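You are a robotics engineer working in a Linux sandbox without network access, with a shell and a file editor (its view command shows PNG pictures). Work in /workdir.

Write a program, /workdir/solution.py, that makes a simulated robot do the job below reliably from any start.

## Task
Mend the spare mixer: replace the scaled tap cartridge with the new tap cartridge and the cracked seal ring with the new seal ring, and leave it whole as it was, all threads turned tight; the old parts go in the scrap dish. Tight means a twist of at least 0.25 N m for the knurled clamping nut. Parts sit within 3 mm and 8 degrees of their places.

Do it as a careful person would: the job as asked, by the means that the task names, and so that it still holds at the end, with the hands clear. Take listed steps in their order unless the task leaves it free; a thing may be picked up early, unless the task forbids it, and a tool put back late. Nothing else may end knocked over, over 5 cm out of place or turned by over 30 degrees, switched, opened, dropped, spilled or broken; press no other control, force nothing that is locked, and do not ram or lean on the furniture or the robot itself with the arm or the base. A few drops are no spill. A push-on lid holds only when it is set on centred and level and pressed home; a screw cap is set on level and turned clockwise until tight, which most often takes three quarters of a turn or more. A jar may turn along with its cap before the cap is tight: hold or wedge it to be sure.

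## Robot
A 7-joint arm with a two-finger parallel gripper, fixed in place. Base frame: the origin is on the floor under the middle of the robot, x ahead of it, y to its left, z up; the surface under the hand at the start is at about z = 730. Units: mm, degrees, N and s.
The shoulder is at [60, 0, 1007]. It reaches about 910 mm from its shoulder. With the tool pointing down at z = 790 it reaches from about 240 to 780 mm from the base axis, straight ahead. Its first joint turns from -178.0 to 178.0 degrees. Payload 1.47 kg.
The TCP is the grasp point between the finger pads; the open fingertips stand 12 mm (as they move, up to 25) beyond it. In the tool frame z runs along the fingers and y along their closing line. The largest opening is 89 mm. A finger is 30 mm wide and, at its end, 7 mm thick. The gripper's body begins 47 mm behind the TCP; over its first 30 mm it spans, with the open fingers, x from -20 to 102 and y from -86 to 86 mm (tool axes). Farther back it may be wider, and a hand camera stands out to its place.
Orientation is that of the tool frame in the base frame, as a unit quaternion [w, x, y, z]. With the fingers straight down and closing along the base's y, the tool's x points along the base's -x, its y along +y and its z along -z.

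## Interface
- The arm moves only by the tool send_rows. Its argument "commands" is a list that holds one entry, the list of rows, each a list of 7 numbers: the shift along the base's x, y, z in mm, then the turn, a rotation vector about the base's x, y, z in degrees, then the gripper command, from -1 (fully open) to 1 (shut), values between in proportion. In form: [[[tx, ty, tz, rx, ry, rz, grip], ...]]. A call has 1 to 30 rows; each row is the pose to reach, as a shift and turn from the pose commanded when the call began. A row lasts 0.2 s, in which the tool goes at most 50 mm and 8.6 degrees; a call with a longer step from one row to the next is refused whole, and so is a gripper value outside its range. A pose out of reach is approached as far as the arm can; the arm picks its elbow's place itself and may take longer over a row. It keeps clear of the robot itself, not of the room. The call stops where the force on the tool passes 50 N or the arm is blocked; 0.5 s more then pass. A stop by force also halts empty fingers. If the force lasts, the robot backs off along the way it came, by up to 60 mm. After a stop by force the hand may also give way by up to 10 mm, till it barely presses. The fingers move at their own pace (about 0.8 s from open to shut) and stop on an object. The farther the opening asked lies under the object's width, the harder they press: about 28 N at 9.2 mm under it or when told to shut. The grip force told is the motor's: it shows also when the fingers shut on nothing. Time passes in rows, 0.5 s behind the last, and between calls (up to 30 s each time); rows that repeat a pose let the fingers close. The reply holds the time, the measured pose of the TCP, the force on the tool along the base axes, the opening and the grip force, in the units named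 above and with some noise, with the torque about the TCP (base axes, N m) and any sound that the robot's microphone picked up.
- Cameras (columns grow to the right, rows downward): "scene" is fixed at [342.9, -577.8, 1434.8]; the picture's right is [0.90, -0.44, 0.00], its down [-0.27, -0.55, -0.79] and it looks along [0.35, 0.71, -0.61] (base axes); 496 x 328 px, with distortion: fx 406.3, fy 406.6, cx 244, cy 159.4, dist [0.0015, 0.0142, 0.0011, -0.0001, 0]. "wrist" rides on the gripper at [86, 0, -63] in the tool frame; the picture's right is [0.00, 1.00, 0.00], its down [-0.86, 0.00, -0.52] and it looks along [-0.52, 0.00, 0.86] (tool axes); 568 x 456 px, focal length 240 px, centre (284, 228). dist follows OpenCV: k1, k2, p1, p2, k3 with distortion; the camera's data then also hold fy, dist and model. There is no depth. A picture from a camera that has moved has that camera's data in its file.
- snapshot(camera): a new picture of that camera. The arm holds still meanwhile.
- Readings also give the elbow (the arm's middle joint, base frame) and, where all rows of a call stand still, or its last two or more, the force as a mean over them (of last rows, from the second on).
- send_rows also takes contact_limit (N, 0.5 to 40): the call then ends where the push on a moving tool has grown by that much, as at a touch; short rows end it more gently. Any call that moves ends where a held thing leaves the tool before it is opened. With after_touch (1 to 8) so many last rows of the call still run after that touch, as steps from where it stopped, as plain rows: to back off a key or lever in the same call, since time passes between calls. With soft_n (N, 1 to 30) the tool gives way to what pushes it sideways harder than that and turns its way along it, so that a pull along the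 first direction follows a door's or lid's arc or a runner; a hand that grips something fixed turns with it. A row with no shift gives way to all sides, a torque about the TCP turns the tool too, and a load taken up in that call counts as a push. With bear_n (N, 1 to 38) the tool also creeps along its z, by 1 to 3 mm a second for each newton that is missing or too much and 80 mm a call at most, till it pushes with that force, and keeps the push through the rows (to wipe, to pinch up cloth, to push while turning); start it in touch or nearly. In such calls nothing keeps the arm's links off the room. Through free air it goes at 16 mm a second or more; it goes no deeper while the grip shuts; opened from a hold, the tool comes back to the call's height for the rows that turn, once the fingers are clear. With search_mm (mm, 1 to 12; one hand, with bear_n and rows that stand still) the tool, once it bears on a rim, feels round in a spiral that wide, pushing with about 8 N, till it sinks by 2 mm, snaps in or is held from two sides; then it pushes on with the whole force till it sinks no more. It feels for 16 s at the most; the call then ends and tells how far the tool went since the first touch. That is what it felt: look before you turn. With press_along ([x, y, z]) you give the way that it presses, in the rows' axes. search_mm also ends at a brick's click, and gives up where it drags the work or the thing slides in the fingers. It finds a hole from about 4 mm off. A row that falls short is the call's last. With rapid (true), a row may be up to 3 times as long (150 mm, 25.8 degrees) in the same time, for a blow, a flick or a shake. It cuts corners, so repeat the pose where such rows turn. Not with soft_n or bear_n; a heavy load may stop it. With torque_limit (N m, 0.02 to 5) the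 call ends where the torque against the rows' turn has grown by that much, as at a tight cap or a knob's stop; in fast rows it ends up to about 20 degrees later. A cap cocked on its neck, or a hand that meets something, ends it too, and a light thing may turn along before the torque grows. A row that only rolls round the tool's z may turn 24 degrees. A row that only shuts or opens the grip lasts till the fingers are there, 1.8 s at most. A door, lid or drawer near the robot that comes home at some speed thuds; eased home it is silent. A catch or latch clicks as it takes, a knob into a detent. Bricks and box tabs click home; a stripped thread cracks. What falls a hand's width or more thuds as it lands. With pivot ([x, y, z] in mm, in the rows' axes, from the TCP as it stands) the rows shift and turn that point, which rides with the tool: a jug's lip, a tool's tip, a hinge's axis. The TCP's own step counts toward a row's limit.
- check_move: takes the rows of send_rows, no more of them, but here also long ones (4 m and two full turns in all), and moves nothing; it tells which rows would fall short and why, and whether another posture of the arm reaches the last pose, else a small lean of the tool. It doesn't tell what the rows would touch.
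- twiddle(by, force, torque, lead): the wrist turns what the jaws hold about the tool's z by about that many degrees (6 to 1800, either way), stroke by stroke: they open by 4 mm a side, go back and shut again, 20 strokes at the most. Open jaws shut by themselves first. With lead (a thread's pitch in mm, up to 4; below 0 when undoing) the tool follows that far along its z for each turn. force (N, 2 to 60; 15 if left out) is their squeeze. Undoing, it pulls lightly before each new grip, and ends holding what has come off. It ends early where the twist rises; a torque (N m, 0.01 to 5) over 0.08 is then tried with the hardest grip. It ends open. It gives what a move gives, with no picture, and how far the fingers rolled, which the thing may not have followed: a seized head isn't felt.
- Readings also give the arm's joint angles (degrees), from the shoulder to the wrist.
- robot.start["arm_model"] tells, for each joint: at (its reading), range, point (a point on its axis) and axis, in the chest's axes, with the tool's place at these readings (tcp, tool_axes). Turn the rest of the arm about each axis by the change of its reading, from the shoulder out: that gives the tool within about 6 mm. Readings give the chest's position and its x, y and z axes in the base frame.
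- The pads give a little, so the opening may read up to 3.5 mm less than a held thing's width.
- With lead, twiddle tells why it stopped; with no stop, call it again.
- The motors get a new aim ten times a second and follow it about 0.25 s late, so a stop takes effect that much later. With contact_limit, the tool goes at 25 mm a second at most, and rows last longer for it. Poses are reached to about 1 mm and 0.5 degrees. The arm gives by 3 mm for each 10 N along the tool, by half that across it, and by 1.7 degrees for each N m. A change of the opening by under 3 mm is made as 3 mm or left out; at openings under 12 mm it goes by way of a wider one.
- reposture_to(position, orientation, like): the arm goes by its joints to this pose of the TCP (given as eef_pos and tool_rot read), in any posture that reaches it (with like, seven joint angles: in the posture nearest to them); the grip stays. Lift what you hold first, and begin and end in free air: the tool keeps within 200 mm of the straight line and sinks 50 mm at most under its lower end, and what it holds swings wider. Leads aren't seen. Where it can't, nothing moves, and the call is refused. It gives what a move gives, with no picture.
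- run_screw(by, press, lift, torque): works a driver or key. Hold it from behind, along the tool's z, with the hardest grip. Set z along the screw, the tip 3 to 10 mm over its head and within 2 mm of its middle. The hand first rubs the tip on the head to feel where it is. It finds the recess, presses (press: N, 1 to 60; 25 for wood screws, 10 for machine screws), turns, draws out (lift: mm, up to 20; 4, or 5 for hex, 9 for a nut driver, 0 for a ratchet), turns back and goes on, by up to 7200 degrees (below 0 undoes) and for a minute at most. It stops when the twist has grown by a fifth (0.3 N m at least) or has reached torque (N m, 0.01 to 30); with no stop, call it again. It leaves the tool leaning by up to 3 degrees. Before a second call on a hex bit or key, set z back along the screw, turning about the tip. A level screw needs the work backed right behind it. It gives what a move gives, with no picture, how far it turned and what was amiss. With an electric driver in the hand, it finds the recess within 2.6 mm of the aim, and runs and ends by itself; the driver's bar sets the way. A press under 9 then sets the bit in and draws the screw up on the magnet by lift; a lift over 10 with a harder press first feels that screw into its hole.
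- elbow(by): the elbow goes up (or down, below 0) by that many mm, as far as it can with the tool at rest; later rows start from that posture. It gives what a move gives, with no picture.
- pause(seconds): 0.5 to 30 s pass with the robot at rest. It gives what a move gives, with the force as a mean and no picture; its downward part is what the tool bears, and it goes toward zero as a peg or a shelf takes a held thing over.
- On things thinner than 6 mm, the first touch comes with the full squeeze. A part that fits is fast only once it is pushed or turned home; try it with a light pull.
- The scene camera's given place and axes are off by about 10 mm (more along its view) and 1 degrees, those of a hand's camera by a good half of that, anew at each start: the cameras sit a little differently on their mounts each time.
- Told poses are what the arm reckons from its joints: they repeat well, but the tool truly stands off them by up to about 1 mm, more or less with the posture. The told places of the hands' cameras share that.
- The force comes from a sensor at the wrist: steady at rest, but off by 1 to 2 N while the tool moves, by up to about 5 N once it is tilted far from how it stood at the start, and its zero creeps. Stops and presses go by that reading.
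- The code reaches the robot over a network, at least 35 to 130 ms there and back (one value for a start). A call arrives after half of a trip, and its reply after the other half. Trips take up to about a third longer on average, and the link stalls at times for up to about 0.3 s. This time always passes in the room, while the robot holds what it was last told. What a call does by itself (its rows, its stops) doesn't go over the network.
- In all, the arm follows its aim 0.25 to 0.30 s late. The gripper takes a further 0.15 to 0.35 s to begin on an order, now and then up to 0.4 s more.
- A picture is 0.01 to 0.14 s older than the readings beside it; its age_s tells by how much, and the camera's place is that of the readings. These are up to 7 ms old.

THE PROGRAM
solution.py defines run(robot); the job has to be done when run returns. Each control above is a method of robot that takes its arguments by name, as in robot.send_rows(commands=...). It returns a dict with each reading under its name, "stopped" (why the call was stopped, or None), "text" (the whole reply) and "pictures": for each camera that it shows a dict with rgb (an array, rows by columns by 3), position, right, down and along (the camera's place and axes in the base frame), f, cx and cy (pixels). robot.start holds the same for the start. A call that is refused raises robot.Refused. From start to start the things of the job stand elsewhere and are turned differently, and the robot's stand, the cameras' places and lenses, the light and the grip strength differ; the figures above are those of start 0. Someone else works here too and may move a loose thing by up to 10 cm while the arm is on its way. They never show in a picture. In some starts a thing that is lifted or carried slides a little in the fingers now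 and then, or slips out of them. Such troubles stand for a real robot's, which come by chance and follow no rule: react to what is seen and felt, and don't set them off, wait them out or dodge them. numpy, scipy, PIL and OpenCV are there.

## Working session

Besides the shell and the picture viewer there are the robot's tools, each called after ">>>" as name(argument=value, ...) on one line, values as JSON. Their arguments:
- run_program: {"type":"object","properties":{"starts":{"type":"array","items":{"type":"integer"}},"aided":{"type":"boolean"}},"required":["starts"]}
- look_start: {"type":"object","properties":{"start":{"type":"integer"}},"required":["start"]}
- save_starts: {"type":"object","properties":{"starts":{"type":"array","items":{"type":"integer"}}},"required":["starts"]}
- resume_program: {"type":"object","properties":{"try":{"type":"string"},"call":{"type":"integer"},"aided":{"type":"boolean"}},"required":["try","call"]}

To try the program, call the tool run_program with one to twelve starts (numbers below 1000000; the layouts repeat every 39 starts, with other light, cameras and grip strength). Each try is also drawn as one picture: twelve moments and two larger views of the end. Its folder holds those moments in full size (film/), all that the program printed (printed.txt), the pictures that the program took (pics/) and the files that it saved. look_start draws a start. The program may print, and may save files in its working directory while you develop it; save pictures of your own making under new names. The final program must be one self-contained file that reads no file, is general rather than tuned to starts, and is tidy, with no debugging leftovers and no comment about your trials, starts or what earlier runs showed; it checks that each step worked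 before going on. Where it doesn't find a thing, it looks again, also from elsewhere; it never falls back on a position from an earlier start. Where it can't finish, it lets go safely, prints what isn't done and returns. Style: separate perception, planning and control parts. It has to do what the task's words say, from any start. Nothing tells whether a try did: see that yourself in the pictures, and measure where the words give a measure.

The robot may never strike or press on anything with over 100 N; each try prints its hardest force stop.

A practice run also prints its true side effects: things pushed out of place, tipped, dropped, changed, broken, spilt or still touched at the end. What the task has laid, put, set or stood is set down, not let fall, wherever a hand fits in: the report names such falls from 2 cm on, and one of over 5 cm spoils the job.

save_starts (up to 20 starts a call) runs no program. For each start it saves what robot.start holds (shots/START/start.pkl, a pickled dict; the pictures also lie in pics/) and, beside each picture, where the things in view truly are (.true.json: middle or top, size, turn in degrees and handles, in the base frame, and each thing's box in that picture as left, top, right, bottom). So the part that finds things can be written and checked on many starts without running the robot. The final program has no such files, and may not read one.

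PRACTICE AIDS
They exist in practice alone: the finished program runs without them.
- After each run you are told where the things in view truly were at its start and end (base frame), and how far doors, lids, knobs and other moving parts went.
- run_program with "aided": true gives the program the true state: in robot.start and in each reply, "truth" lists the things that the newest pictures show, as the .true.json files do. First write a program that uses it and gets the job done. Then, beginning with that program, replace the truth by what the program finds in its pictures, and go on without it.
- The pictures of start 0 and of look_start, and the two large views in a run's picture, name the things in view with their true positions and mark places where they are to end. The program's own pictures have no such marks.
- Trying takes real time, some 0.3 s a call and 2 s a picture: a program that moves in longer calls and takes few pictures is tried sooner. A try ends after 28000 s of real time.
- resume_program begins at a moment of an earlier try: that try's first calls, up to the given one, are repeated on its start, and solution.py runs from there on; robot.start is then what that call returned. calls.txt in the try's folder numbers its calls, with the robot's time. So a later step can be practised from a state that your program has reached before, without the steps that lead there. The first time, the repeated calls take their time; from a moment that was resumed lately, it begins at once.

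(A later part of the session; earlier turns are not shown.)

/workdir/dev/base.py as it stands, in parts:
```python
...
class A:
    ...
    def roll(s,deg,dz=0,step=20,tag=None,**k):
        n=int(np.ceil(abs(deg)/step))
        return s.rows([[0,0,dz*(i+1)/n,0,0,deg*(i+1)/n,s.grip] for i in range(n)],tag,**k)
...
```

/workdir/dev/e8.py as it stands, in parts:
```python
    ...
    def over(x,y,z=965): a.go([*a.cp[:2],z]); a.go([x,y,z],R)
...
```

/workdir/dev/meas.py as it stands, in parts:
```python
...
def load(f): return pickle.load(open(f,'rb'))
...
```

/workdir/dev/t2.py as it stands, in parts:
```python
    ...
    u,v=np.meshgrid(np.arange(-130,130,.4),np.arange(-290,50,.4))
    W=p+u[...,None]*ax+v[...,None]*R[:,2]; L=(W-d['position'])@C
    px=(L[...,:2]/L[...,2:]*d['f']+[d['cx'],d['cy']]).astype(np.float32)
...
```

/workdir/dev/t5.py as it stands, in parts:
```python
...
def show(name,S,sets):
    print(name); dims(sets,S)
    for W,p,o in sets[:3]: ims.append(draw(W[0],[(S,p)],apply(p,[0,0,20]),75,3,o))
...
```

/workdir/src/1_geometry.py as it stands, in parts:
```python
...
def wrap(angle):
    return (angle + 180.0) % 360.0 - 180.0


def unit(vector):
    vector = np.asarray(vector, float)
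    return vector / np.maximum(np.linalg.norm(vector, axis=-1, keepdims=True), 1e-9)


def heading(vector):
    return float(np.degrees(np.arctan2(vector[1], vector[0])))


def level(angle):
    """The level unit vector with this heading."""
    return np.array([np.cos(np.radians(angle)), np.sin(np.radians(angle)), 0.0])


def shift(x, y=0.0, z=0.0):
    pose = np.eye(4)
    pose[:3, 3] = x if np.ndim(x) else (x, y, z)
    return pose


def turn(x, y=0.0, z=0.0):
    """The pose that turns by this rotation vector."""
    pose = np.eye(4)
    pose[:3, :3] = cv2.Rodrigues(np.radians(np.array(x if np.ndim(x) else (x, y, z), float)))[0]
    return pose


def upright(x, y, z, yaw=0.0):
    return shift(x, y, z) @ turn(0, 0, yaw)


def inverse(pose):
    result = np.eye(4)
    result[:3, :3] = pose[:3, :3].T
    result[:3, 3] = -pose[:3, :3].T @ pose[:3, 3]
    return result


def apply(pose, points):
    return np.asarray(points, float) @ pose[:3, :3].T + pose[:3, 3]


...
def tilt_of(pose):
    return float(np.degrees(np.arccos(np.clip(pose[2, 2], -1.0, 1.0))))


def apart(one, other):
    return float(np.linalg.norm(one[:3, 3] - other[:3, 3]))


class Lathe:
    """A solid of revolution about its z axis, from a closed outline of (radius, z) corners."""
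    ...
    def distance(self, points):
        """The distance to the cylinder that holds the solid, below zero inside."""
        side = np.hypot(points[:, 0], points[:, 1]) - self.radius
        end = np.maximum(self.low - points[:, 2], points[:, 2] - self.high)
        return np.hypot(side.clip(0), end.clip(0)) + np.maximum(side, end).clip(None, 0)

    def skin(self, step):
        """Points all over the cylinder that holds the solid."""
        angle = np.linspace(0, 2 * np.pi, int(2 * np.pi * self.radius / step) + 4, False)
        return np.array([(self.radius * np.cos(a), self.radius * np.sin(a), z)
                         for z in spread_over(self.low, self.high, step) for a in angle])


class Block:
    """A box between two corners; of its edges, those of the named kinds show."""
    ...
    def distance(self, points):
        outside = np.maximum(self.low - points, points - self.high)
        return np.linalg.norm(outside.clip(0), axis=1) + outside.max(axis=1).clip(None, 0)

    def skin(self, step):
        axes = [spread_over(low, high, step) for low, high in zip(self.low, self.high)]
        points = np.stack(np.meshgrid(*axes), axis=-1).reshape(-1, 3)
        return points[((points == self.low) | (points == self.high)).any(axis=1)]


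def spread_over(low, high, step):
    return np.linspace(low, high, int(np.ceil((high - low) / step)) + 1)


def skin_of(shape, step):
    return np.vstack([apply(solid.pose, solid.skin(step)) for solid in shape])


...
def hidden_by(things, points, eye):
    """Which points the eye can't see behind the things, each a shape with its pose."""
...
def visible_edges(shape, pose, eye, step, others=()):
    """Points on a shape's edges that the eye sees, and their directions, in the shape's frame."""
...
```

View /workdir/tmp/m.png

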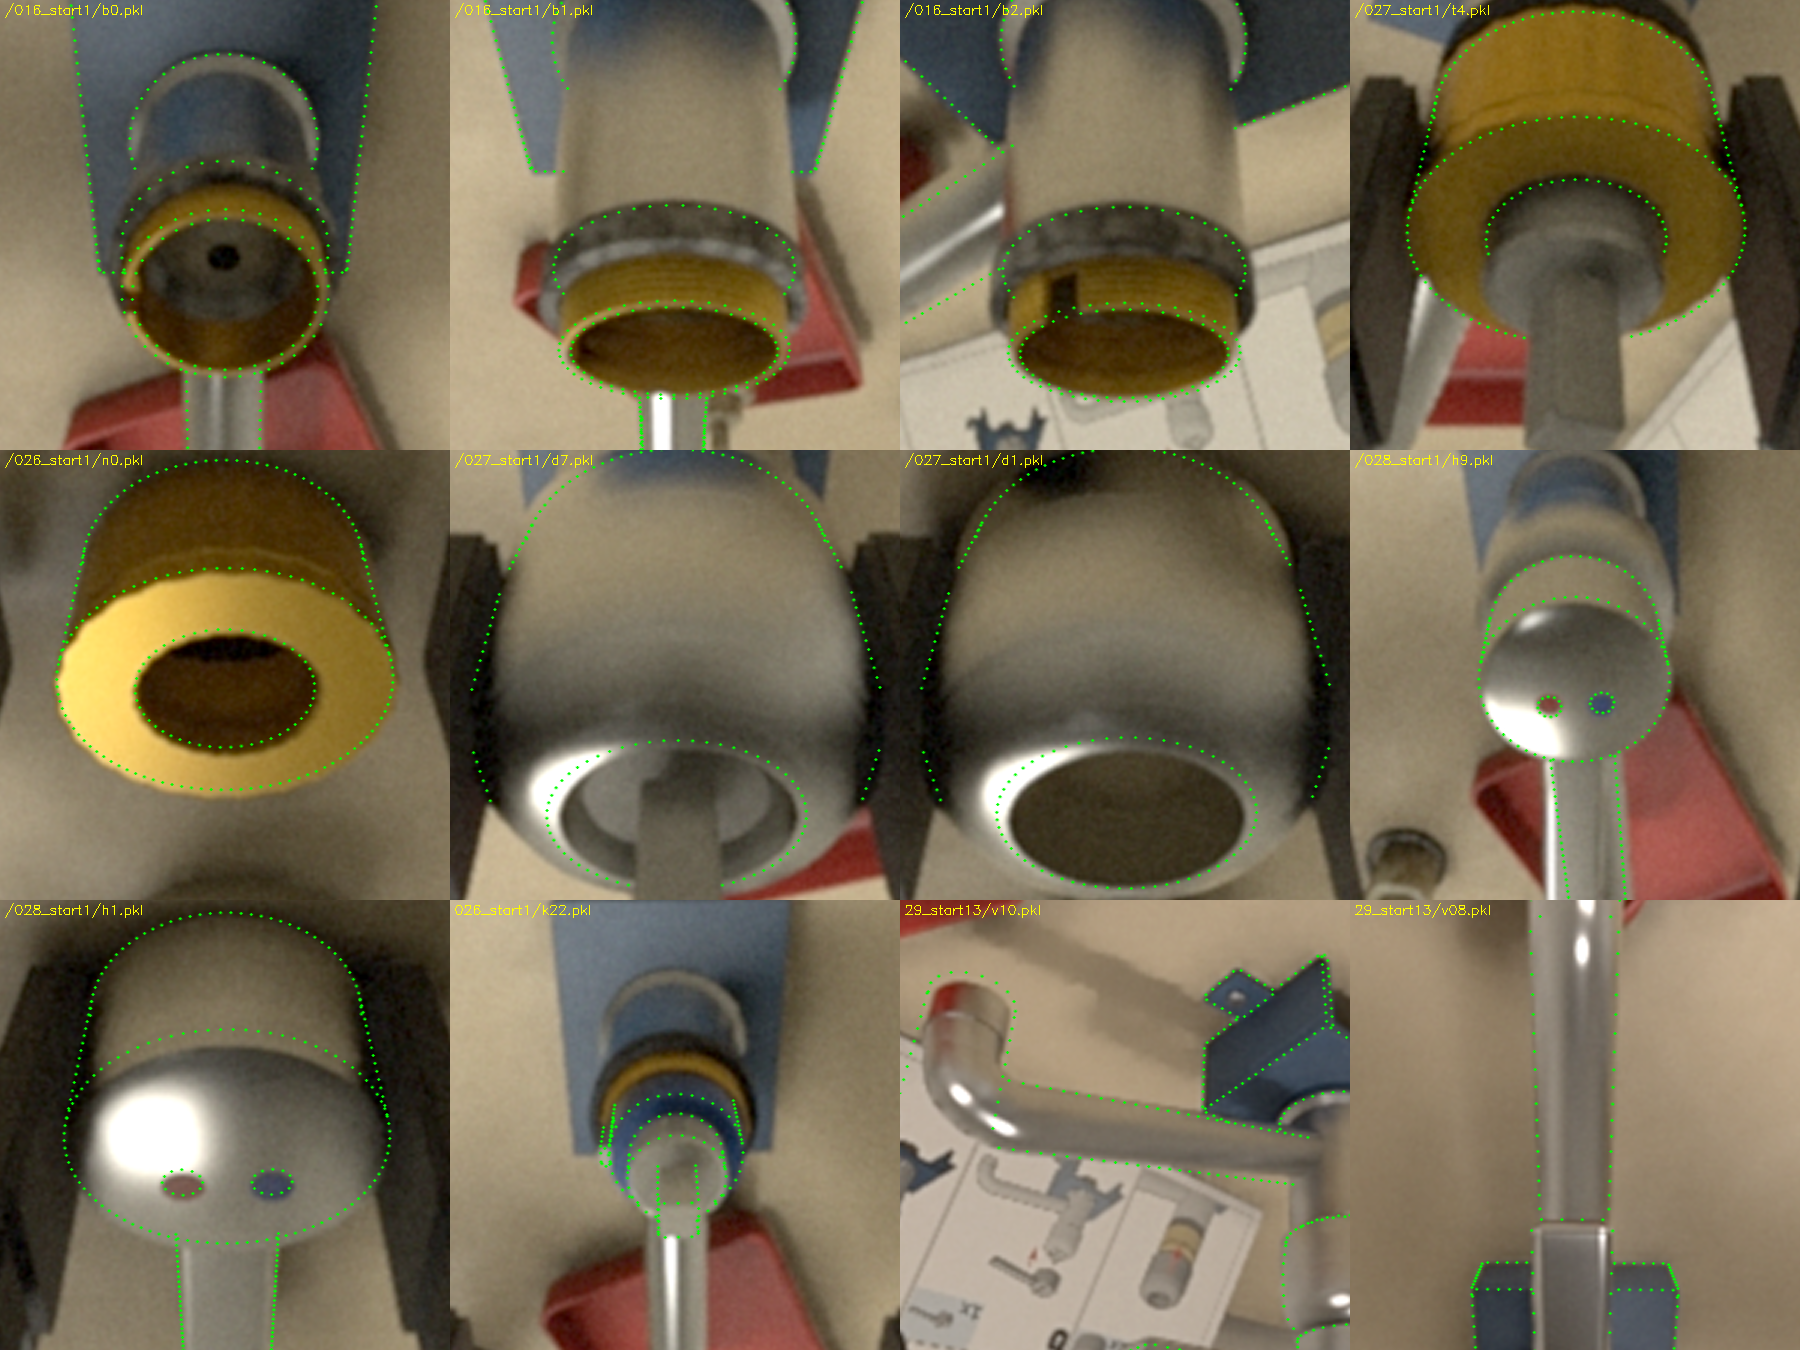

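```bash
cd /workdir; python -c "
import pickle,numpy as np
print({tuple(np.round(pickle.load(open(f'shots/{s}/start.pkl','rb'))['chest position'])) for s in range(39)})"
cat > src/0_head.py <<'E'
"""Mend a mixer tap: strip it, renew its cartridge and seal ring, and put it together again.

The parts of this file: geometry, the things, perception, planning, control, the skills that join
those three, and the job.  Units are mm, degrees, N and N m.  A pose is a 4 x 4 matrix in the
robot's base frame.
"""
import itertools
from collections import namedtuple

import cv2
import numpy as np
from scipy.spatial import ConvexHull
from scipy.spatial.transform import Rotation


class Trouble(Exception):
    """A step did not work out."""
E
cat > src/2_shapes.py <<'E'


# =====================================================================================
# The things: a part's frame lies in the middle of its underside, x towards the spout
# =====================================================================================

TABLE = 730.0
DISH_FLOOR = 4.0
NECK_TOP = 118.0
SHOULDER = 38.0
THREAD_PITCH = 1.5


def rod(radius, length, pose, **edges):
    return Lathe([(0, 0), (radius, 0), (radius, length), (0, length)], pose=pose, **edges)


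def mixer_shape():
    solids = [Block((-47.5, -40, 35), (47.5, 40, 38.6), ("top",)),
              rod(26.2, 7, shift(0, 0, 39), rims=(2,)),
              rod(22, 56, shift(0, 0, 46)),
              Lathe([(0, 102), (20, 102), (20, NECK_TOP), (18, NECK_TOP), (18, 103), (0, 103)], (3,)),
              rod(10.5, 146, shift(12, 0, 70.5) @ turn(0, 77, 0), flanks=(1,)),
              rod(13, 44, shift(167, 0, 69))]
    for side in (-1, 1):
        solids += [Block((44 * side, -40, 0), (47.5 * side, 40, 38.6), ("sides", "foot")),
                   Block((47.5 * side, -12.2, 0), (70 * side, 12.2, 1.8), ("top",))]
    return solids


def handle_shape():
    dots = [rod(2.7, 1, shift(4, side, 25), rims=(2,)) for side in (-6, 6)]
    return [Lathe([(0, 0), (21.9, 0), (21.9, 19), (21, 24.6), (12, 25.5), (0, 25.5)], (1, 3), (1,)),
            Block((20, -7.8, 14), (100, 7.8, 20.3), ("top",)), *dots]


def dome_shape():
    return [Lathe([(24, 0), (26.6, 0), (26.6, 24), (25, 32), (21.5, 38), (15, 41), (13.4, 41),
                   (13.4, 38), (24, 28)], (1, 6), (1, 2))]


def nut_shape():
    return [Lathe([(20, 0), (23.4, 0), (23.3, 23), (12.6, 23), (12.6, 19), (20, 19)], (1, 2, 3), (1,))]


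def cartridge_shape():
    """Body, neck, square stem, and last the rib that keys it."""
    return [rod(17.3, SHOULDER, np.eye(4), rims=(1, 2), flanks=(1,)),
            rod(12, 12, shift(0, 0, SHOULDER), rims=(1, 2), flanks=(1,)),
            Block((-4.5, -4.5, 50), (4.5, 4.5, 68), ("top", "sides")),
            Block((-2.7, -19.3, 19), (2.7, -17, SHOULDER))]


def ring_shape():
    return [Lathe([(20.4, 0), (23.6, 0), (23.6, 8), (20.4, 8)], (0, 1, 2, 3), (1,))]


def dish_shape():
    solids = [Block((-80, -60, 0), (80, 60, DISH_FLOOR), ())]
    for side in (-1, 1):
        solids += [Block((-80, 57.5 * side, 0), (80, 60 * side, 27.5), ("top",)),
                   Block((77.5 * side, -60, 0), (80 * side, 60, 27.5), ("top",))]
    return solids


def card_shape():
    """The instruction card: its frame lies in the middle of its lower edge, x towards its back."""
    lean = turn(0, 27, 0)
    return [Block((0, -210, 0), (0.7, 210, 297), ("top", "sides"), lean),
            Block((0, -210, 0), (0.1, 210, 0.1), ("foot",), lean),
            Block((0.7, -210, 30), (60, 210, 297), (), lean)]


def fingertip(opening):
    """How far the fingertips stand beyond the TCP."""
    return float(np.interp(opening, (0, 20, 35, 45, 55, 70, 89), (24.2, 25.1, 24.4, 23.5, 21.9, 18.7, 12)))


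def finger_shape(opening):
    half, tip = opening / 2, fingertip(opening)
    return [Block((-15, side * half, tip - near), (15, side * (half + thickness), tip - far))
            for side in (-1, 1) for thickness, near, far in ((7, 0, 11), (14, 11, tip + 47))]


def palm_shape(opening):
    """The hand behind its fingers: body, side plate, wrist, and the knuckles at this opening."""
    knuckle, depth = 53 + 0.4 * opening, -42 - 0.33 * opening
    return [Block((-25, -54, -47), (32, 54, -85)), Block((-37, -53, -85), (38, 53, -190)),
            Block((-58, -40, -85), (-33, 40, -123)), rod(42, 100, shift(0, 0, -290)),
            *(Block((-8, side * inner, depth + low), (8, side * outer, depth - 12))
              for side in (-1, 1)
              for inner, outer, low in ((opening / 2, knuckle - 18, 28), (45, knuckle, 8)))]


def camera_shape():
    return [Block((76, -16, -66), (112, 16, -103)), Block((38, -6, -90), (80, 6, -130))]


# How the fingers take a part: the opening in the hold and on the way in, the height of the
# fingertips and of the pinch over its underside, the hand's turns about its axis, and how far
# beside that axis the hand is.
Grip = namedtuple("Grip", "width opening tips pinch spins aside", defaults=(0.0,))
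ALL_ROUND = tuple(range(0, 360, 15))


def within(span):
    """The hand's turns that bring the closing line so near to the part's y axis."""
    return tuple(spin for spin in ALL_ROUND if abs(wrap(2 * spin)) <= 2 * span)


HANDLE_GRIP = Grip(44, 64, 3, 12, within(30))
DOME_GRIP = Grip(52.6, 72, 5.5, 16, ALL_ROUND)
NUT_GRIP = Grip(47, 64, 4.5, 12, ALL_ROUND)
BODY_GRIP = Grip(34.7, 54, 29, 24, tuple(spin + 90 for spin in within(45)))
STEM_GRIP = Grip(9.4, 26, 52, 59, within(0) + tuple(spin + 90 for spin in within(0)))
WALL_GRIP = Grip(9.8, 24, 2.5, 6, ALL_ROUND, 18.0)
ROUND_GRIP = Grip(47.4, 62, 1.5, 4, ALL_ROUND)


class Thing:
    """Something on the table, with the pose that it is believed to have (None if unknown)."""

    def __init__(self, name, shape, colour, grip=None, seat=None, yaws=(0,)):
        """Seat is its height in the mixer; yaws are the turns in which it looks different."""
        self.name, self.shape, self.colour = name, shape, colour
        self.grip, self.seat, self.yaws = grip, seat, yaws
        self.skin = skin_of(shape, 8)
        self.centre = (self.skin.min(axis=0) + self.skin.max(axis=0)) / 2
        self.radius = float(np.linalg.norm(self.skin - self.centre, axis=1).max())
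        self.pose = None

    @property
    def middle(self):
        return apply(self.pose, self.centre)

    @property
    def points(self):
        return apply(self.pose, self.skin)


class World:
    """All that is known of the table and of what is on it."""

    def __init__(self):
        turns = tuple(range(0, 360, 10))
        self.mixer = Thing("mixer", mixer_shape(), "blue", yaws=turns)
        self.card = Thing("card", card_shape(), "grey")
        self.dish = Thing("scrap dish", dish_shape(), "red", yaws=turns[:18])
        self.handle = Thing("handle", handle_shape(), "plain", HANDLE_GRIP, 146, turns)
        self.dome = Thing("dome cover", dome_shape(), "plain", DOME_GRIP, 104)
        self.nut = Thing("clamping nut", nut_shape(), "brass", NUT_GRIP, 111)
        self.old_ring = Thing("cracked ring", ring_shape(), "dark", WALL_GRIP, 102)
        self.new_ring = Thing("new ring", ring_shape(), "dark", WALL_GRIP, 102)
        self.old_cartridge = Thing("scaled cartridge", cartridge_shape(), "plain", BODY_GRIP, 92)
        self.new_cartridge = Thing("new cartridge", cartridge_shape(), "blue", BODY_GRIP, 92)
        self.things = [thing for thing in vars(self).values()]
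        self.rim = None

    def known(self, *left_out):
        return [thing for thing in self.things if thing.pose is not None and thing not in left_out]

    def around(self, *left_out):
        """The shapes and poses of the other things."""
        return [(thing.shape, thing.pose) for thing in self.known(*left_out)]

    def seat(self, part):
        return self.mixer.pose @ shift(0, 0, part.seat)

    def on_mixer(self, thing):
        local = apply(inverse(self.mixer.pose), thing.middle)
        return thing is self.mixer or (np.hypot(*local[:2]) < 45 and local[2] > 90)

    def stack(self):
        """The mixer and the parts that are on it."""
        return [thing for thing in self.known() if self.on_mixer(thing)]

    def within_dish(self, points):
        """How far inside the dish's walls the points are, seen from above."""
        if self.dish.pose is None:
            return np.full(np.shape(points)[:-1], -np.inf)
        return ((77.5, 57.5) - np.abs(apply(inverse(self.dish.pose), points)[..., :2])).min(axis=-1)

    def floor_at(self, point):
        return TABLE + DISH_FLOOR * float(self.within_dish(point) > 0)

    def within_table(self, points):
        """How far inside the table's rim the points are, seen from above."""
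        return -(points[..., :2] @ self.rim[:, :2].T + self.rim[:, 2]).max(axis=-1)
E
cat > src/3_perception.py <<'E'


# =====================================================================================
# Perception
# =====================================================================================

ON_TABLE = (4, 4, 0, 0, 0, 5)
ON_AXIS = (0.7, 0.7, 3, 0.5, 0.5, 4)
HANGING = (3, 3, 3, 8, 8, 0)
IN_HAND = (4, 0.5, 4, 0.5, 6, 2)
SURE = 0.3


def ramp(values, low, high):
    return ((values - low) / (high - low)).clip(0, 1)


def slopes_of(image):
    smooth = cv2.GaussianBlur(image, (0, 0), 0.8)
    return [np.atleast_3d(cv2.Sobel(smooth, cv2.CV_32F, *order, scale=0.125))
            for order in ((1, 0), (0, 1))]


def bearing_of(across, down, faint):
    """The edges' direction as a doubled angle, of length one where they are far from faint."""
    peak = cv2.dilate((across ** 2 + down ** 2).sum(axis=2), np.ones((3, 3), np.uint8))
    double = np.dstack([(across ** 2 - down ** 2).sum(axis=2), 2 * (across * down).sum(axis=2)])
    return double / (peak + faint ** 2)[..., None]


def read_at(image, pixels):
    """The picture's values at an array of pixels, interpolated."""
    flat = pixels.reshape(-1, 2)
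    padded = np.zeros(((len(flat) // 1024 + 1) * 1024, 2), np.float32)
    padded[:len(flat)] = flat
    values = cv2.remap(image, padded.reshape(-1, 1024, 2), None, cv2.INTER_LINEAR)
    return values.reshape(len(padded), -1)[:len(flat)].reshape(pixels.shape[:-1] + image.shape[2:])


class View:
    """A picture with its camera's pose, prepared for finding edges and colours."""

    def __init__(self, picture, camera, hand, table_colour):
        """The hand is the shape, with its pose, that stands in the way whatever is looked at."""
        self.camera, self.hand = camera, hand
        self.focal, self.centre = picture["f"], np.array([picture["cx"], picture["cy"]])
        rgb = np.asarray(picture["rgb"]).astype(np.float32)
        self.size = np.array(rgb.shape[1::-1])
        scaled = rgb / np.float32(table_colour * np.median(rgb.mean(axis=2)) / table_colour.mean())
        red, green, blue = cv2.split(scaled)
        self.slopes = slopes_of(cv2.merge([(red + green + blue) / 3, 0.9 * (blue - red),
                                           0.9 * (green - (red + blue) / 2)]))
        energy = sum(slope ** 2 for slope in self.slopes).sum(axis=2)
        self.faint = 3.0 * float(np.sqrt(np.percentile(energy, 30)))
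        red, green, blue = cv2.split(np.log(cv2.GaussianBlur(scaled, (0, 0), 0.7) + 0.07))
        self.light, self.blueness, self.redness = (red + green + blue) / 3, blue - red, red - green
        self.fields = {}

    @property
    def eye(self):
        return self.camera[:3, 3]

    def project(self, points):
        local = (points - self.eye) @ self.camera[:3, :3]
        return self.centre + self.focal * local[..., :2] / np.maximum(local[..., 2:], 1.0)

    def shows(self, points, margin=4):
        pixels = self.project(points)
        ahead = (points - self.eye) @ self.camera[:3, 2] > 20
        return ahead & ((pixels > margin) & (pixels < self.size - 1 - margin)).all(axis=-1)

    def on_plane(self, pixels, z):
        """The points at this height that the pixels show."""
        rays = np.c_[(pixels - self.centre) / self.focal, np.ones(len(pixels))] @ self.camera[:3, :3].T
        return self.eye + rays * (z - self.eye[2]) / np.minimum(rays[:, 2:], -1e-3)

    def pixel_size(self, point):
        return np.linalg.norm(point - self.eye) / self.focal

    def paint(self, colour):
        """How much each pixel looks like this colour, from 0 to 1; shadows do not count."""
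        if colour == "blue":
            return ramp(self.blueness, 0.3, 0.6)
        if colour == "red":
            return ramp(self.redness, 0.4, 0.75)
        if colour == "brass":
            return ramp(-self.blueness, 0.25, 0.55) * (1 - self.paint("red"))
        if colour == "grey":
            return ramp(cv2.GaussianBlur(self.blueness, (0, 0), 1.0), 0.05, 0.13)
        if colour == "dark":
            surround = cv2.morphologyEx(self.light, cv2.MORPH_CLOSE, np.ones((25, 25), np.uint8))
            return ramp(surround - self.light, 0.2, 0.7) * (1 - self.paint("blue"))
        if colour == "plain":
            return np.maximum(self.paint("grey"), self.paint("dark")) * (1 - self.paint("blue"))
        tint = [cv2.GaussianBlur(part, (0, 0), 2.0) for part in (self.blueness, self.redness)]
        return 1 - ramp(np.hypot(*tint), 0.06, 0.11)

    def spots(self, colour, z, others):
        """The points at this height that show the colour, but for those behind the others."""
        points = self.on_plane(2 * np.argwhere(self.paint(colour)[::2, ::2] > 0.5)[:, ::-1], z)
        points = points[np.hypot(points[:, 0], points[:, 1]) < 1200]
        return points[~hidden_by([self.hand, *others], points, self.eye)]

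    def outline(self, shape, pose, others, spacing=3.0):
        """A shape's edge points in this picture (in the shape's frame) and their normals."""
        step = spacing * self.pixel_size(pose[:3, 3])
        points, tangents = visible_edges(shape, pose, self.eye, step, [self.hand, *others])
        shown = self.shows(apply(pose, points))
        points, tangents = points[shown], tangents[shown]
        along = unit(self.project(apply(pose, points + 0.2 * tangents))
                     - self.project(apply(pose, points)))
        return points, along[:, ::-1] * (1, -1)

    def agreement(self, pixels, normals, colour, blur):
        """How well the picture's edges run as the given ones do, from -1 to 1 for each pixel.

        The edges of patches in the colour count more than others.
        """
        if (colour, blur) not in self.fields:
            field = bearing_of(*self.slopes, self.faint)
            if colour != "plain":
                field = (field + bearing_of(*slopes_of(self.paint(colour)), 0.05)) / 2
            self.fields[colour, blur] = cv2.GaussianBlur(field, (0, 0), blur).astype(np.float32)
        double = np.c_[normals[:, 0] ** 2 - normals[:, 1] ** 2, 2 * normals[:, 0] * normals[:, 1]]
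        return (read_at(self.fields[colour, blur], pixels) * double).sum(axis=-1)

    def nearest_edges(self, pixels, normals, reach):
        """How far along each normal the likeliest edge lies, and how sure that edge is."""
        offsets = np.arange(-reach - 0.5, reach + 0.51, 0.5)
        spots = pixels[:, None] + offsets[:, None] * normals[:, None]
        side = normals[:, None, ::-1] * (1, -1)
        slope = sum(read_at(part, spots + aside * side) * normals[:, None, axis, None]
                    for axis, part in enumerate(self.slopes) for aside in (-1.0, 0.0, 1.0))
        strength = np.linalg.norm(slope, axis=2) / 3
        before, here, after = strength[:, :-2], strength[:, 1:-1], strength[:, 2:]
        merit = np.sqrt(here) * np.exp(-0.5 * (offsets[1:-1] / reach) ** 2)
        merit *= (here >= before) & (here > after)
        best = np.arange(len(pixels)), merit.argmax(axis=1)
        before, here, after = before[best], here[best], after[best]
        fine = 0.25 * (after - before) / np.maximum(2 * here - before - after, 1e-9)
        sure = here ** 2 / (here ** 2 + self.faint ** 2) * (merit[best] > 0)
        return offsets[1:-1][best[1]] + fine.clip(-0.5, 0.5), sure


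class Camera:
    """The hand's camera: makes views of its pictures and learns how it sits on the hand."""

    def __init__(self, picture, tool):
        """It starts from a picture in which the table lies under the hand."""
        told = shift(np.asarray(picture["position"]))
        axes = np.column_stack([picture[axis] for axis in ("right", "down", "along")])
        told[:3, :3] = Rotation.from_matrix(axes).as_matrix()
        self.mount = inverse(tool) @ told
        rgb = np.asarray(picture["rgb"])
        rows, columns = rgb.shape[:2]
        patch = rgb[rows // 4:rows // 2, columns // 3:2 * columns // 3]
        self.table_colour = np.median(cv2.blur(patch.astype(np.float32), (5, 5)), axis=(0, 1))

    def view(self, picture, tool, opening):
        hand = finger_shape(opening) + palm_shape(opening)
        return View(picture, tool @ self.mount, (hand, tool), self.table_colour)

    def calibrate(self, shape, guess, views):
        """Fit a fixed shape and the camera's mount at once, and give the shape's pose."""
        pose, correction = fit(shape, guess, views, (8, 8, 0, 0, 0, 4), (), guess, (8, 8, 8, 1, 1, 1))
        self.mount = self.mount @ correction
        return pose


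def grid(reach, step):
    """Level shifts that cover a square."""
    steps = spread_over(-reach, reach, step)
    return np.array([(x, y, 0.0) for x in steps for y in steps])


def best_slide(view, pixels, normals, reach):
    """The shift of an outline, within so many pixels, that lays it best on the picture's edges."""
    slides = grid(reach, 1.0)[:, :2]
    score = view.agreement(pixels + slides[:, None], normals, "plain", 1.2).mean(axis=1)
    return slides[(score * (1 - 0.15 * (slides ** 2).sum(axis=1) / reach ** 2)).argmax()]


def nudged(pose, change):
    return pose @ shift(change[:3]) @ turn(change[3:])


def fit(shape, guess, views, spread, others, frame, mount=None):
    """Lay a shape's edges on the pictures, and give its pose and a correction of the cameras.

    Spread is how far the guess may be off along and about the axes of the frame.  With such a
    spread for the mount, the views' cameras are corrected as well.
    """
    prior = 1.0 / np.maximum(np.r_[spread, np.zeros(6) if mount is None else mount], 1e-5) ** 2
    cameras = [view.camera for view in views]
    state, pose = np.zeros(12), guess
    for stage, reach in enumerate((4.0, 3.0, 2.5, 2.0, 1.5)):
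        sliding = mount is not None and stage == 0
        matches = []
        for view in views:
            points, normals = view.outline(shape, pose, others)
            if len(points) >= 6:
                pixels = view.project(apply(pose, points))
                pixels += best_slide(view, pixels, normals, 16) if sliding else 0
                offsets, sure = view.nearest_edges(pixels, normals, reach)
                matches.append((view, points, normals, (pixels * normals).sum(axis=1) + offsets, sure))
        if not matches:
            break
        for width in (30.0, 4.0, 2.0) if sliding else (0.6 * reach,) * 3:
            rows, misses, weights = (np.concatenate(part) for part in zip(
                *(linearise(nudged(frame, state[:6]), pose, *match) for match in matches)))
            weights = weights / (1 + (misses / width) ** 2) ** 2
            normal = rows.T @ (rows * weights[:, None])
            state -= np.linalg.solve(normal + np.diag(prior), rows.T @ (weights * misses) + prior * state)
            pose = nudged(frame, state[:6]) @ inverse(frame) @ guess
            if mount is not None:
                for view, camera in zip(views, cameras):
                    view.camera = nudged(camera, state[6:])
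    return pose, nudged(np.eye(4), state[6:])


def linearise(frame, pose, view, points, normals, targets, sure):
    """How far the edge points miss their edges, and how that changes with shape and camera."""
    world = apply(pose, points)
    local = apply(inverse(view.camera), world)
    pull = np.c_[normals, -(normals * local[:, :2]).sum(axis=1) / local[:, 2]] * view.focal / local[:, 2:]
    framed = pull @ view.camera[:3, :3].T @ frame[:3, :3]
    rows = np.c_[framed, np.radians(np.cross(apply(inverse(frame), world), framed)),
                 -pull, -np.radians(np.cross(local, pull))]
    return rows, (view.project(world) * normals).sum(axis=1) - targets, sure


def likeness(thing, pose, views, others, shifts=np.zeros((1, 3)), blur=0.5, spacing=3.0):
    """How well the pictures show the thing at this pose, for each of the shifts: 1 at best."""
    total, count = np.zeros(len(shifts)), 0
    for view in views:
        points, normals = view.outline(thing.shape, pose, others, spacing)
        pixels = view.project(apply(pose, points) + shifts[:, None])
        total += view.agreement(pixels, normals, thing.colour, blur).sum(axis=1)
        count += len(points)
    return total / (count + 20 / spacing)


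def best_pose(thing, guesses, spread, views, others, axes=np.eye(4)):
    """Fit the likeliest of the guesses, and give the best pose found with its likeness."""
    if len(guesses) > 4:
        guesses = sorted(guesses, key=lambda pose: -likeness(thing, pose, views, others, blur=1.2)[0])
    best = None, -1.0
    for guess in guesses[:4]:
        frame = shift(apply(guess, thing.centre) - axes[:3, 3]) @ axes
        pose, _ = fit(thing.shape, guess, views, spread, others, frame)
        score = likeness(thing, pose, views, others)[0]
        if score > best[1]:
            best = pose, score
    return best


def slid_home(thing, poses, reach, views, others):
    """Each pose slid over the table to where it is likeliest; of those, the four best."""
    found = []
    for pose in poses:
        step = max(1.5 * min(view.pixel_size(pose[:3, 3]) for view in views), reach / 20)
        shifts = grid(reach, step)
        scores = likeness(thing, pose, views, others, shifts, 1.2, max(4.0, thing.radius / 20))
        found.append((scores.max(), shift(shifts[scores.argmax()]) @ pose))
    return [pose for _, pose in sorted(found, key=lambda entry: -entry[0])[:4]]


def patches(points, size):
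    """The middles of the largest clusters among points on the table."""
    cell = 5.0
    edges = np.arange(-1200, 1201, cell)
    counts = np.histogram2d(points[:, 0], points[:, 1], (edges, edges))[0]
    density = cv2.GaussianBlur(counts, (0, 0), 0.6 * size / cell)
    peaks = np.argwhere((density == cv2.dilate(density, np.ones((5, 5), np.uint8))) & (density > 0.01))
    peaks = peaks[np.argsort(-density[tuple(peaks.T)])][:6]
    return [np.r_[edges[peak] + cell / 2, TABLE] for peak in peaks]


def search_table(thing, views, world):
    """Look for a thing wherever the pictures show its colour; give its pose and likeness."""
    others = world.around(thing)
    spots = np.vstack([view.spots(thing.colour, TABLE + min(thing.centre[2], 25), others) for view in views])
    size = min(thing.radius, 55)
    poses = [upright(*place[:2], TABLE if thing is world.dish else world.floor_at(place), yaw)
             for place in patches(spots[world.within_table(spots) > 10], size) for yaw in thing.yaws]
    return best_pose(thing, slid_home(thing, poses, size, views, others), ON_TABLE, views, others)


def search_card(views, world):
    """Look for the card, which faces the robot from somewhere behind the mixer."""
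    mixer = world.mixer.pose[:3, 3]
    ahead = upright(*mixer, heading(mixer))
    poses = [ahead @ upright(130, aside, 0, yaw) for aside in (-200, 0, 200) for yaw in range(-45, 46, 4)]
    others = world.around(world.card)
    return best_pose(world.card, slid_home(world.card, poses, 110, views, others), (8, 8, 0, 0, 0, 3),
                     views, others)


def table_rim(views):
    """The table's outline, as the lines of the hull round what is seen of it."""
    corners = []
    for view in views:
        bare = cv2.erode((view.paint("table") > 0.5).astype(np.uint8), np.ones((5, 5), np.uint8))
        outlines = cv2.findContours(bare, cv2.RETR_EXTERNAL, cv2.CHAIN_APPROX_NONE)[0]
        if outlines:
            corners.append(view.on_plane(max(outlines, key=cv2.contourArea)[:, 0], TABLE)[:, :2])
    return ConvexHull(np.vstack(corners)).equations


def rib_contrast(cartridge, views, others):
    """For each heading, how plainly the pale rib shows there on the blue body; nan if unseen."""
    headings = np.arange(0, 360, 3.0)
    best = np.full(len(headings), np.nan)
    for view in views:
        def blueness(aside, radius):
            spots = np.array([[cartridge.pose[:3, 3] + radius * level(angle + aside) + UP * z
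                               for z in (27, 31, 35)] for angle in headings])
            hidden = hidden_by([view.hand, *others], spots.reshape(-1, 3), view.eye).reshape(-1, 3)
            values = read_at(view.blueness, view.project(spots))
            return np.where(view.shows(spots) & ~hidden, values, np.nan).mean(axis=1)
        contrast = np.minimum(blueness(-22, 17.3), blueness(22, 17.3)) - blueness(0, 19)
        facing = np.abs(wrap(headings - heading(view.eye - cartridge.middle))) < 55
        best = np.fmax(best, np.where(facing, contrast, np.nan))
    return headings, best


def hanging_pose(cartridge, direction, tilt):
    """A ring that is hooked over a cartridge's shoulder and hangs down in this direction."""
    offset, height = np.interp(tilt, (0, 31), (8, 4)), np.interp(tilt, (0, 15, 35), (42, 38, 30))
    return (shift(cartridge[:3, 3]) @ turn(0, 0, direction) @ shift(offset, 0, height)
            @ turn(0, tilt, 0) @ shift(0, 0, -4))


def ring_guesses(cartridge, lowest):
    """The ways in which a ring may sit on a cartridge, down to so far over its underside."""
    hanging = [hanging_pose(cartridge, direction, tilt)
               for direction in range(0, 360, 20) for tilt in (4, 18, 32)]
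    return hanging + [shift(cartridge[:3, 3] + UP * z) for z in np.arange(lowest, SHOULDER, 4)]
E
cat > src/4_planning.py <<'E'


# =====================================================================================
# Planning
# =====================================================================================

DOWN = np.diag([-1.0, 1.0, -1.0, 1.0])
SHOULDER_AT = np.array([60.0, 0.0, 1007.0])
UPPER_ARM, FOREARM, FOREARM_CRANK, WRIST_OFFSET, TOOL_LENGTH = 297.7, 351.2, 12.7, 76.0, 247.0
ROOMY = 15.0
CRUISE_HEIGHT = 80.0

Posture = namedtuple("Posture", "wrist stretch bend roll")


def posture(tool):
    """How the arm stands at a tool pose with its elbow up: the wrist's place, bend and roll."""
    along = tool[:3, 2]
    flange = tool[:3, 3] - TOOL_LENGTH * along - SHOULDER_AT
    outward = forearm = level(heading(flange))
    for _ in range(6):
        aside = unit(forearm - along * (forearm @ along))
        wrist = flange - WRIST_OFFSET * aside
        stretch = float(np.linalg.norm(wrist))
        cosine = (FOREARM ** 2 + stretch ** 2 - UPPER_ARM ** 2) / (2 * FOREARM * stretch)
        slope = np.arcsin(wrist[2] / stretch) - np.arccos(min(cosine, 1.0)) - np.radians(FOREARM_CRANK)
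        forearm = level(heading(wrist)) * np.cos(slope) + UP * np.sin(slope)
    bend = np.degrees(np.arccos(np.clip(forearm @ along, -1, 1))) if aside @ outward > 0 else 0.0
    return Posture(wrist + SHOULDER_AT, stretch, bend, heading((aside @ tool[:3, 0], -aside @ tool[:3, 1])))


def reachable(tool, slack=0.0):
    """Whether the arm takes this pose well inside its limits; slack 1 uses up the margins."""
    arm = posture(tool)
    return (200 < arm.stretch < 638 + 7 * slack and arm.bend > 22 - 10 * slack
            and abs(arm.roll) < 150 + 30 * slack)


def pulled_in(tool):
    """The pose moved towards the robot as far as its reach needs."""
    for _ in range(60):
        if posture(tool).stretch < 637:
            break
        tool = shift(-5 * level(heading(tool[:3, 3] - SHOULDER_AT))) @ tool
    return tool


def lean_and_yaw(tool):
    """A tool's turn as a lean (a level rotation vector) after a yaw from pointing straight down."""
    along = tool[:3, 2]
    lean = unit(np.cross(along, UP)) * np.degrees(np.arccos(np.clip(-along[2], -1, 1)))
    return lean, heading(-(turn(-lean) @ tool)[:3, 0])


def lean_of(tool):
    return 180 - tilt_of(tool)


def line(start, end, roll=None, step=25.0):
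    """The poses of a straight move; given the wrist's roll, it turns the way that the wrist can."""
    (lean, yaw), (last_lean, last_yaw) = lean_and_yaw(start), lean_and_yaw(end)
    swing = wrap(heading(end[:3, 3] - SHOULDER_AT) - heading(start[:3, 3] - SHOULDER_AT))
    natural = 0.0 if roll is None else roll - posture(end).roll + swing
    twist = natural + wrap(last_yaw - yaw - natural)
    count = max(apart(start, end) / step, (abs(twist) + np.linalg.norm(last_lean - lean)) / 8, 1)
    return [shift(start[:3, 3] + share * (end - start)[:3, 3]) @ turn(lean + share * (last_lean - lean))
            @ turn(0, 0, yaw + share * twist) @ DOWN
            for share in np.linspace(0, 1, int(np.ceil(count)) + 1)[1:]]


def hand_points(opening, load=()):
    """Points all over the hand and its load, each a thing with its pose in the hand."""
    return np.vstack([skin_of(finger_shape(opening), 8), skin_of(palm_shape(opening) + camera_shape(), 15),
                      *(apply(hold, thing.skin) for thing, hold in load)])


def gaps(points, things, limit):
    """Each point's distance to the nearest of the things, up to a limit."""
    gap = np.full(len(points), float(limit))
    for thing in things:
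        near = np.flatnonzero(((points - thing.middle) ** 2).sum(axis=1) < (thing.radius + limit) ** 2)
        for solid in thing.shape if len(near) else ():
            local = apply(inverse(thing.pose @ solid.pose), points[near])
            gap[near] = np.minimum(gap[near], solid.distance(local))
    return gap


def clearance(tools, hand, things):
    """For each tool pose, the room between the things and the hand or the wrist."""
    points = np.vstack([apply(tool, hand) for tool in tools])
    wrists = np.array([posture(tool).wrist for tool in tools])
    return np.minimum(gaps(points, things, 25).reshape(len(tools), -1).min(axis=1),
                      gaps(wrists, things, 90) - 65)


def lowest(tool, hand):
    return float(apply(tool, hand)[:, 2].min())


def raised(tool, z):
    return pulled_in(shift(0, 0, max(z - tool[2, 3], 0)) @ tool)


def way_out(tool, hand, things):
    """The pose, near this one, from which the hand can go straight up; None if it is shut in."""
    need = min(ROOMY, clearance([tool], hand, things)[0]) - 2
    shifts = [0 * UP, -50 * tool[:3, 2], -100 * tool[:3, 2] if lean_of(tool) > 5 else 0 * UP,
              *(3 * UP + reach * level(angle) for reach in (20, 50, 100) for angle in range(0, 360, 30))]
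    best = None, min(need, 2.0)
    for vector in shifts:
        free = shift(vector) @ tool
        path = line(tool, free, step=10) + line(free, raised(free, TABLE + 260), step=15)
        room = clearance(path, hand, things).min()
        if room > best[1] and reachable(free, 1.0):
            if room >= need:
                return free
            best = free, room
    return best[0]


def route(start, roll, goal, hand, things):
    """The legs of a move that keeps clear of the things: straight if short, else up and over."""
    ends = clearance([start, goal], hand, things)
    direct = line(start, goal, roll, 10)
    if (np.linalg.norm((goal - start)[:2, 3]) < 30 and all(reachable(tool, 1.0) for tool in direct)
            and clearance(direct, hand, things).min() >= min(ROOMY, *ends) - 2
            and min(lowest(tool, hand) for tool in direct) > min(lowest(start, hand), lowest(goal, hand)) - 1):
        return [line(start, goal, roll)]
    out, back = way_out(start, hand, things), way_out(goal, hand, things)
    if out is not None and back is not None:
        for z in np.arange(min(out[2, 3], back[2, 3]), TABLE + 450, 20):
            high, far = raised(out, z), raised(back, z)
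            cruise = [high] + line(high, far, roll, 15)
            if (min(lowest(tool, hand) for tool in cruise) >= TABLE + CRUISE_HEIGHT
                    and all(reachable(tool, 1.0) for tool in cruise[1:])
                    and clearance(cruise, hand, things).min() >= ROOMY - 2):
                legs = [(start, out, None), (out, high, None), (high, far, roll), (far, back, None),
                        (back, goal, None)]
                return [line(*leg) for leg in legs if not np.allclose(leg[0], leg[1], atol=1e-3)]
    raise Trouble("there is no free way for the hand")


def viewpoint(points, distance, mount, hand, things, cost):
    """The tool pose with the least cost from which the camera sees the points, about so far off."""
    target, options = points.mean(axis=0), []
    others = [(thing.shape, thing.pose) for thing in things]
    for yaw in range(0, 360, 15):
        tool = turn(0, 0, yaw) @ DOWN
        tool = pulled_in(shift(target - apply(tool @ mount, (0, 0, distance))) @ tool)
        for _ in range(12):
            if clearance([tool], hand, things)[0] >= ROOMY:
                break
            tool = raised(tool, tool[2, 3] + 20)
        camera = tool @ mount
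        local = apply(inverse(camera), points)
        seen = (np.abs(local[:, :2]) < local[:, 2:] * (1.05, 0.85)).all(axis=1)
        seen &= ~hidden_by([(finger_shape(89) + palm_shape(89), tool), *others], points, camera[:3, 3])
        if reachable(tool):
            options.append((cost(tool, camera[:3, 3] - target) + 300 * (1 - seen.mean()), yaw, tool))
    if not options:
        raise Trouble("there is no place to look from")
    return min(options)[2]


def hand_on(grip, spin, pitch=0.0):
    """The tool's pose in the frame of a part that it holds."""
    pinch, inset = (grip.tips, 0.0) if pitch == 0 else (grip.pinch, min(grip.pinch - 2.5, 9.0))
    return (turn(0, 0, spin) @ shift(0, grip.aside, pinch) @ turn(0, pitch, 0) @ DOWN
            @ shift(0, 0, inset - fingertip(grip.width)))


def kept_off_floor(tool, grip, floor):
    """The pose moved so that a leaning finger's lower corner stays off the floor."""
    fingers = skin_of(finger_shape(grip.width), 30)
    if lowest(tool, fingers) < floor + 2:
        tool = tool @ shift(np.sign(tool[2, 0]) * min(10.0, lean_of(tool) / 3), 0, 0)
    return shift(0, 0, max(0.0, floor + 2 - lowest(tool, fingers))) @ tool


def backed_off(tool, part, grip):
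    """The pose along the tool's axis at which the fingertips are clear of the part."""
    nearest = apply(inverse(tool), part.points)[:, 2].min()
    return tool @ shift(0, 0, min(0.0, nearest - fingertip(grip.opening) - 14))


def strain(tool, room):
    """A cost for a tool pose: little room, lean, and a wrist rolled far."""
    return 2 * max(0.0, 14 - room) + 0.4 * lean_of(tool) + (posture(tool).roll / 60) ** 2


def grasps(part, grip, pitches, world):
    """The tool poses that can take the part as it lies, each with its cost, best first."""
    fixed = world.on_mixer(part)
    floor = world.floor_at(part.middle)
    things = world.known(*world.stack()) if fixed else world.known(part)
    hand, options = hand_points(grip.opening), []
    for spin, pitch in itertools.product(grip.spins, pitches):
        ideal = part.pose @ hand_on(grip, spin, pitch)
        tool = kept_off_floor(ideal, grip, floor)
        entry = backed_off(tool, part, grip)
        if (lean_of(tool) < 66 and tool[2, 3] - ideal[2, 3] < 8 and lowest(tool, hand) > floor + 1
                and reachable(tool) and reachable(entry, 0.5)):
            room = room_for(line(entry, tool, step=20) + [entry], hand, things, world)
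            if room > 4:
                options.append((strain(tool, room), tool))
    return sorted(options, key=lambda option: option[0])


def room_for(tools, hand, things, world):
    """The least clearance at these poses, where the dish's floor counts as a floor."""
    lift = shift(0, 0, 0 if world.within_dish(tools[0][:3, 3]) < -20 else 6)
    return clearance([lift @ tool for tool in tools], hand, things).min()


def transfer(part, grip, pitches, goals, world):
    """The best way to take the part and bring it to one of the goals, which come with their costs.

    Gives the tool pose that takes it and the goal, or None.
    """
    best = np.inf, None
    for cost, tool in grasps(part, grip, pitches, world)[:30]:
        if cost < best[0]:
            extra, goal = best_goal(part, grip, inverse(part.pose) @ tool, goals, world, best[0] - cost)
            if goal is not None:
                best = cost + extra - 1, (tool, goal)
    return best[1]


def best_goal(part, grip, holding, goals, world, limit=np.inf):
    """Of the goals, the one that is best reached with the tool so posed in the part's frame."""
    hand, best, tried = hand_points(grip.opening), (limit, None), 0
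    for cost, goal in goals:
        tool = goal @ holding
        if cost >= best[0] or tried > 40:
            break
        if (cost + strain(tool, ROOMY) < best[0] and reachable(tool) and reachable(shift(0, 0, 45) @ tool, 0.5)
                and lowest(tool, hand) > world.floor_at(goal[:3, 3]) + 1):
            tried += 1
            things = world.known(part, *(world.stack() if goal[2, 3] > TABLE + 80 else ()))
            room = room_for([tool, tool @ shift(0, 0, -30)], hand, things, world)
            if room > 4 and cost + strain(tool, room) < best[0]:
                best = cost + strain(tool, room), goal
    return best


def free_spots(part, world, rest=np.eye(4)):
    """Poses for the part on the open table, each with its cost, best first."""
    mixer = world.mixer.pose[:3, 3]
    places = mixer + grid(400, 25)
    reach = np.linalg.norm((places - SHOULDER_AT)[:, :2], axis=1)
    things = world.known(part)
    room = np.minimum(gaps(places + 20 * UP, things, 120), gaps(places + 100 * UP, things, 120))
    costs = 0.1 * np.linalg.norm(places - mixer, axis=1) + 0.4 * (100 - room).clip(0)
    usable = np.flatnonzero((reach > 330) & (reach < 660) & (room > 65) & (world.within_table(places) > 90))
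    options = []
    for index in usable[np.argsort(costs[usable])][:25]:
        for yaw in range(0, 360, 30):
            pose = upright(*places[index], yaw) @ rest
            options.append((costs[index] + 0.5 * (70 - gaps(apply(pose, part.skin[::5]), things, 70).min()), pose))
    return sorted(options, key=lambda option: option[0])


def dish_spots(part, world, rest=np.eye(4)):
    """Poses for the part in the dish, each with its cost, best first."""
    options, things = [], world.known(part, world.dish)
    for x, y, yaw in itertools.product(range(-45, 46, 15), range(-24, 25, 12), range(0, 360, 30)):
        pose = world.dish.pose @ upright(x, y, DISH_FLOOR, yaw) @ rest
        points = apply(pose, part.skin[::3])
        inside, room = world.within_dish(points).min(), gaps(points, things, 60).min()
        if inside > 6 and room > 5:
            options.append((0.4 * (40 - min(inside, 40)) + 0.3 * (60 - room), pose))
    return sorted(options, key=lambda option: option[0])


def turned_round(pose):
    """A round part's goal in all its turns."""
    return [(0.0, pose @ turn(0, 0, yaw)) for yaw in range(0, 360, 15)]


def levelling(ring, cartridge, bottom, pitches, things):
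    """How to take a hanging ring from outside, level it and lower it round its cartridge.

    Gives the cost and the tool's poses: to come in, to take it, and on the way down to the height
    of its underside at the bottom; or None.  A pitch of 0 has the tool square to the ring.
    """
    ring = ring @ turn(180, 0, 0) @ shift(0, 0, -8) if ring[2, 2] < 0 else ring
    middle, tilt, axis = apply(ring, (0, 0, 4)), tilt_of(ring), cartridge[:3, 3]
    direction = heading(ring[:3, 2]) if tilt > 10 else heading(middle - axis)
    squared = turn(unit(np.cross(UP, ring[:3, 2])) * tilt) @ turn(0, 0, direction)
    clear = max(middle[2] + 2.5, axis[2] + SHOULDER + 6) if tilt > 10 or middle[2] > axis[2] + SHOULDER else middle[2] + 3
    flat = turn(0, 0, direction)
    stations = [shift(middle) @ squared, shift(middle + 2.5 * UP) @ squared, shift(*middle[:2], clear) @ flat,
                shift(*axis[:2], clear) @ flat, shift(*axis[:2], bottom + 4) @ flat]
    hand, options = hand_points(ROUND_GRIP.opening), []
    for spin, pitch in itertools.product((0, 180) if tilt > 10 else ALL_ROUND[::2], pitches):
        holding = (turn(0, -pitch * tilt, 0) @ turn(0, 0, spin) @ DOWN
                   @ shift(0, 0, 4 - fingertip(ROUND_GRIP.width)))
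        tools = [station @ holding for station in stations]
        tools.insert(0, tools[0] @ shift(0, 0, -45))
        if all(reachable(tool) for tool in tools):
            room = clearance(tools[:-1] + [shift(0, 0, 10) @ tools[-1]], hand, things).min()
            if room > 3:
                options.append((strain(tools[1], room) + strain(tools[-1], room) + 3 * pitch, len(options), tools))
    return (min(options)[0], min(options)[2]) if options else None
E
```

```text
{(np.float64(0.0), np.float64(-0.0), np.float64(1007.0))}
```

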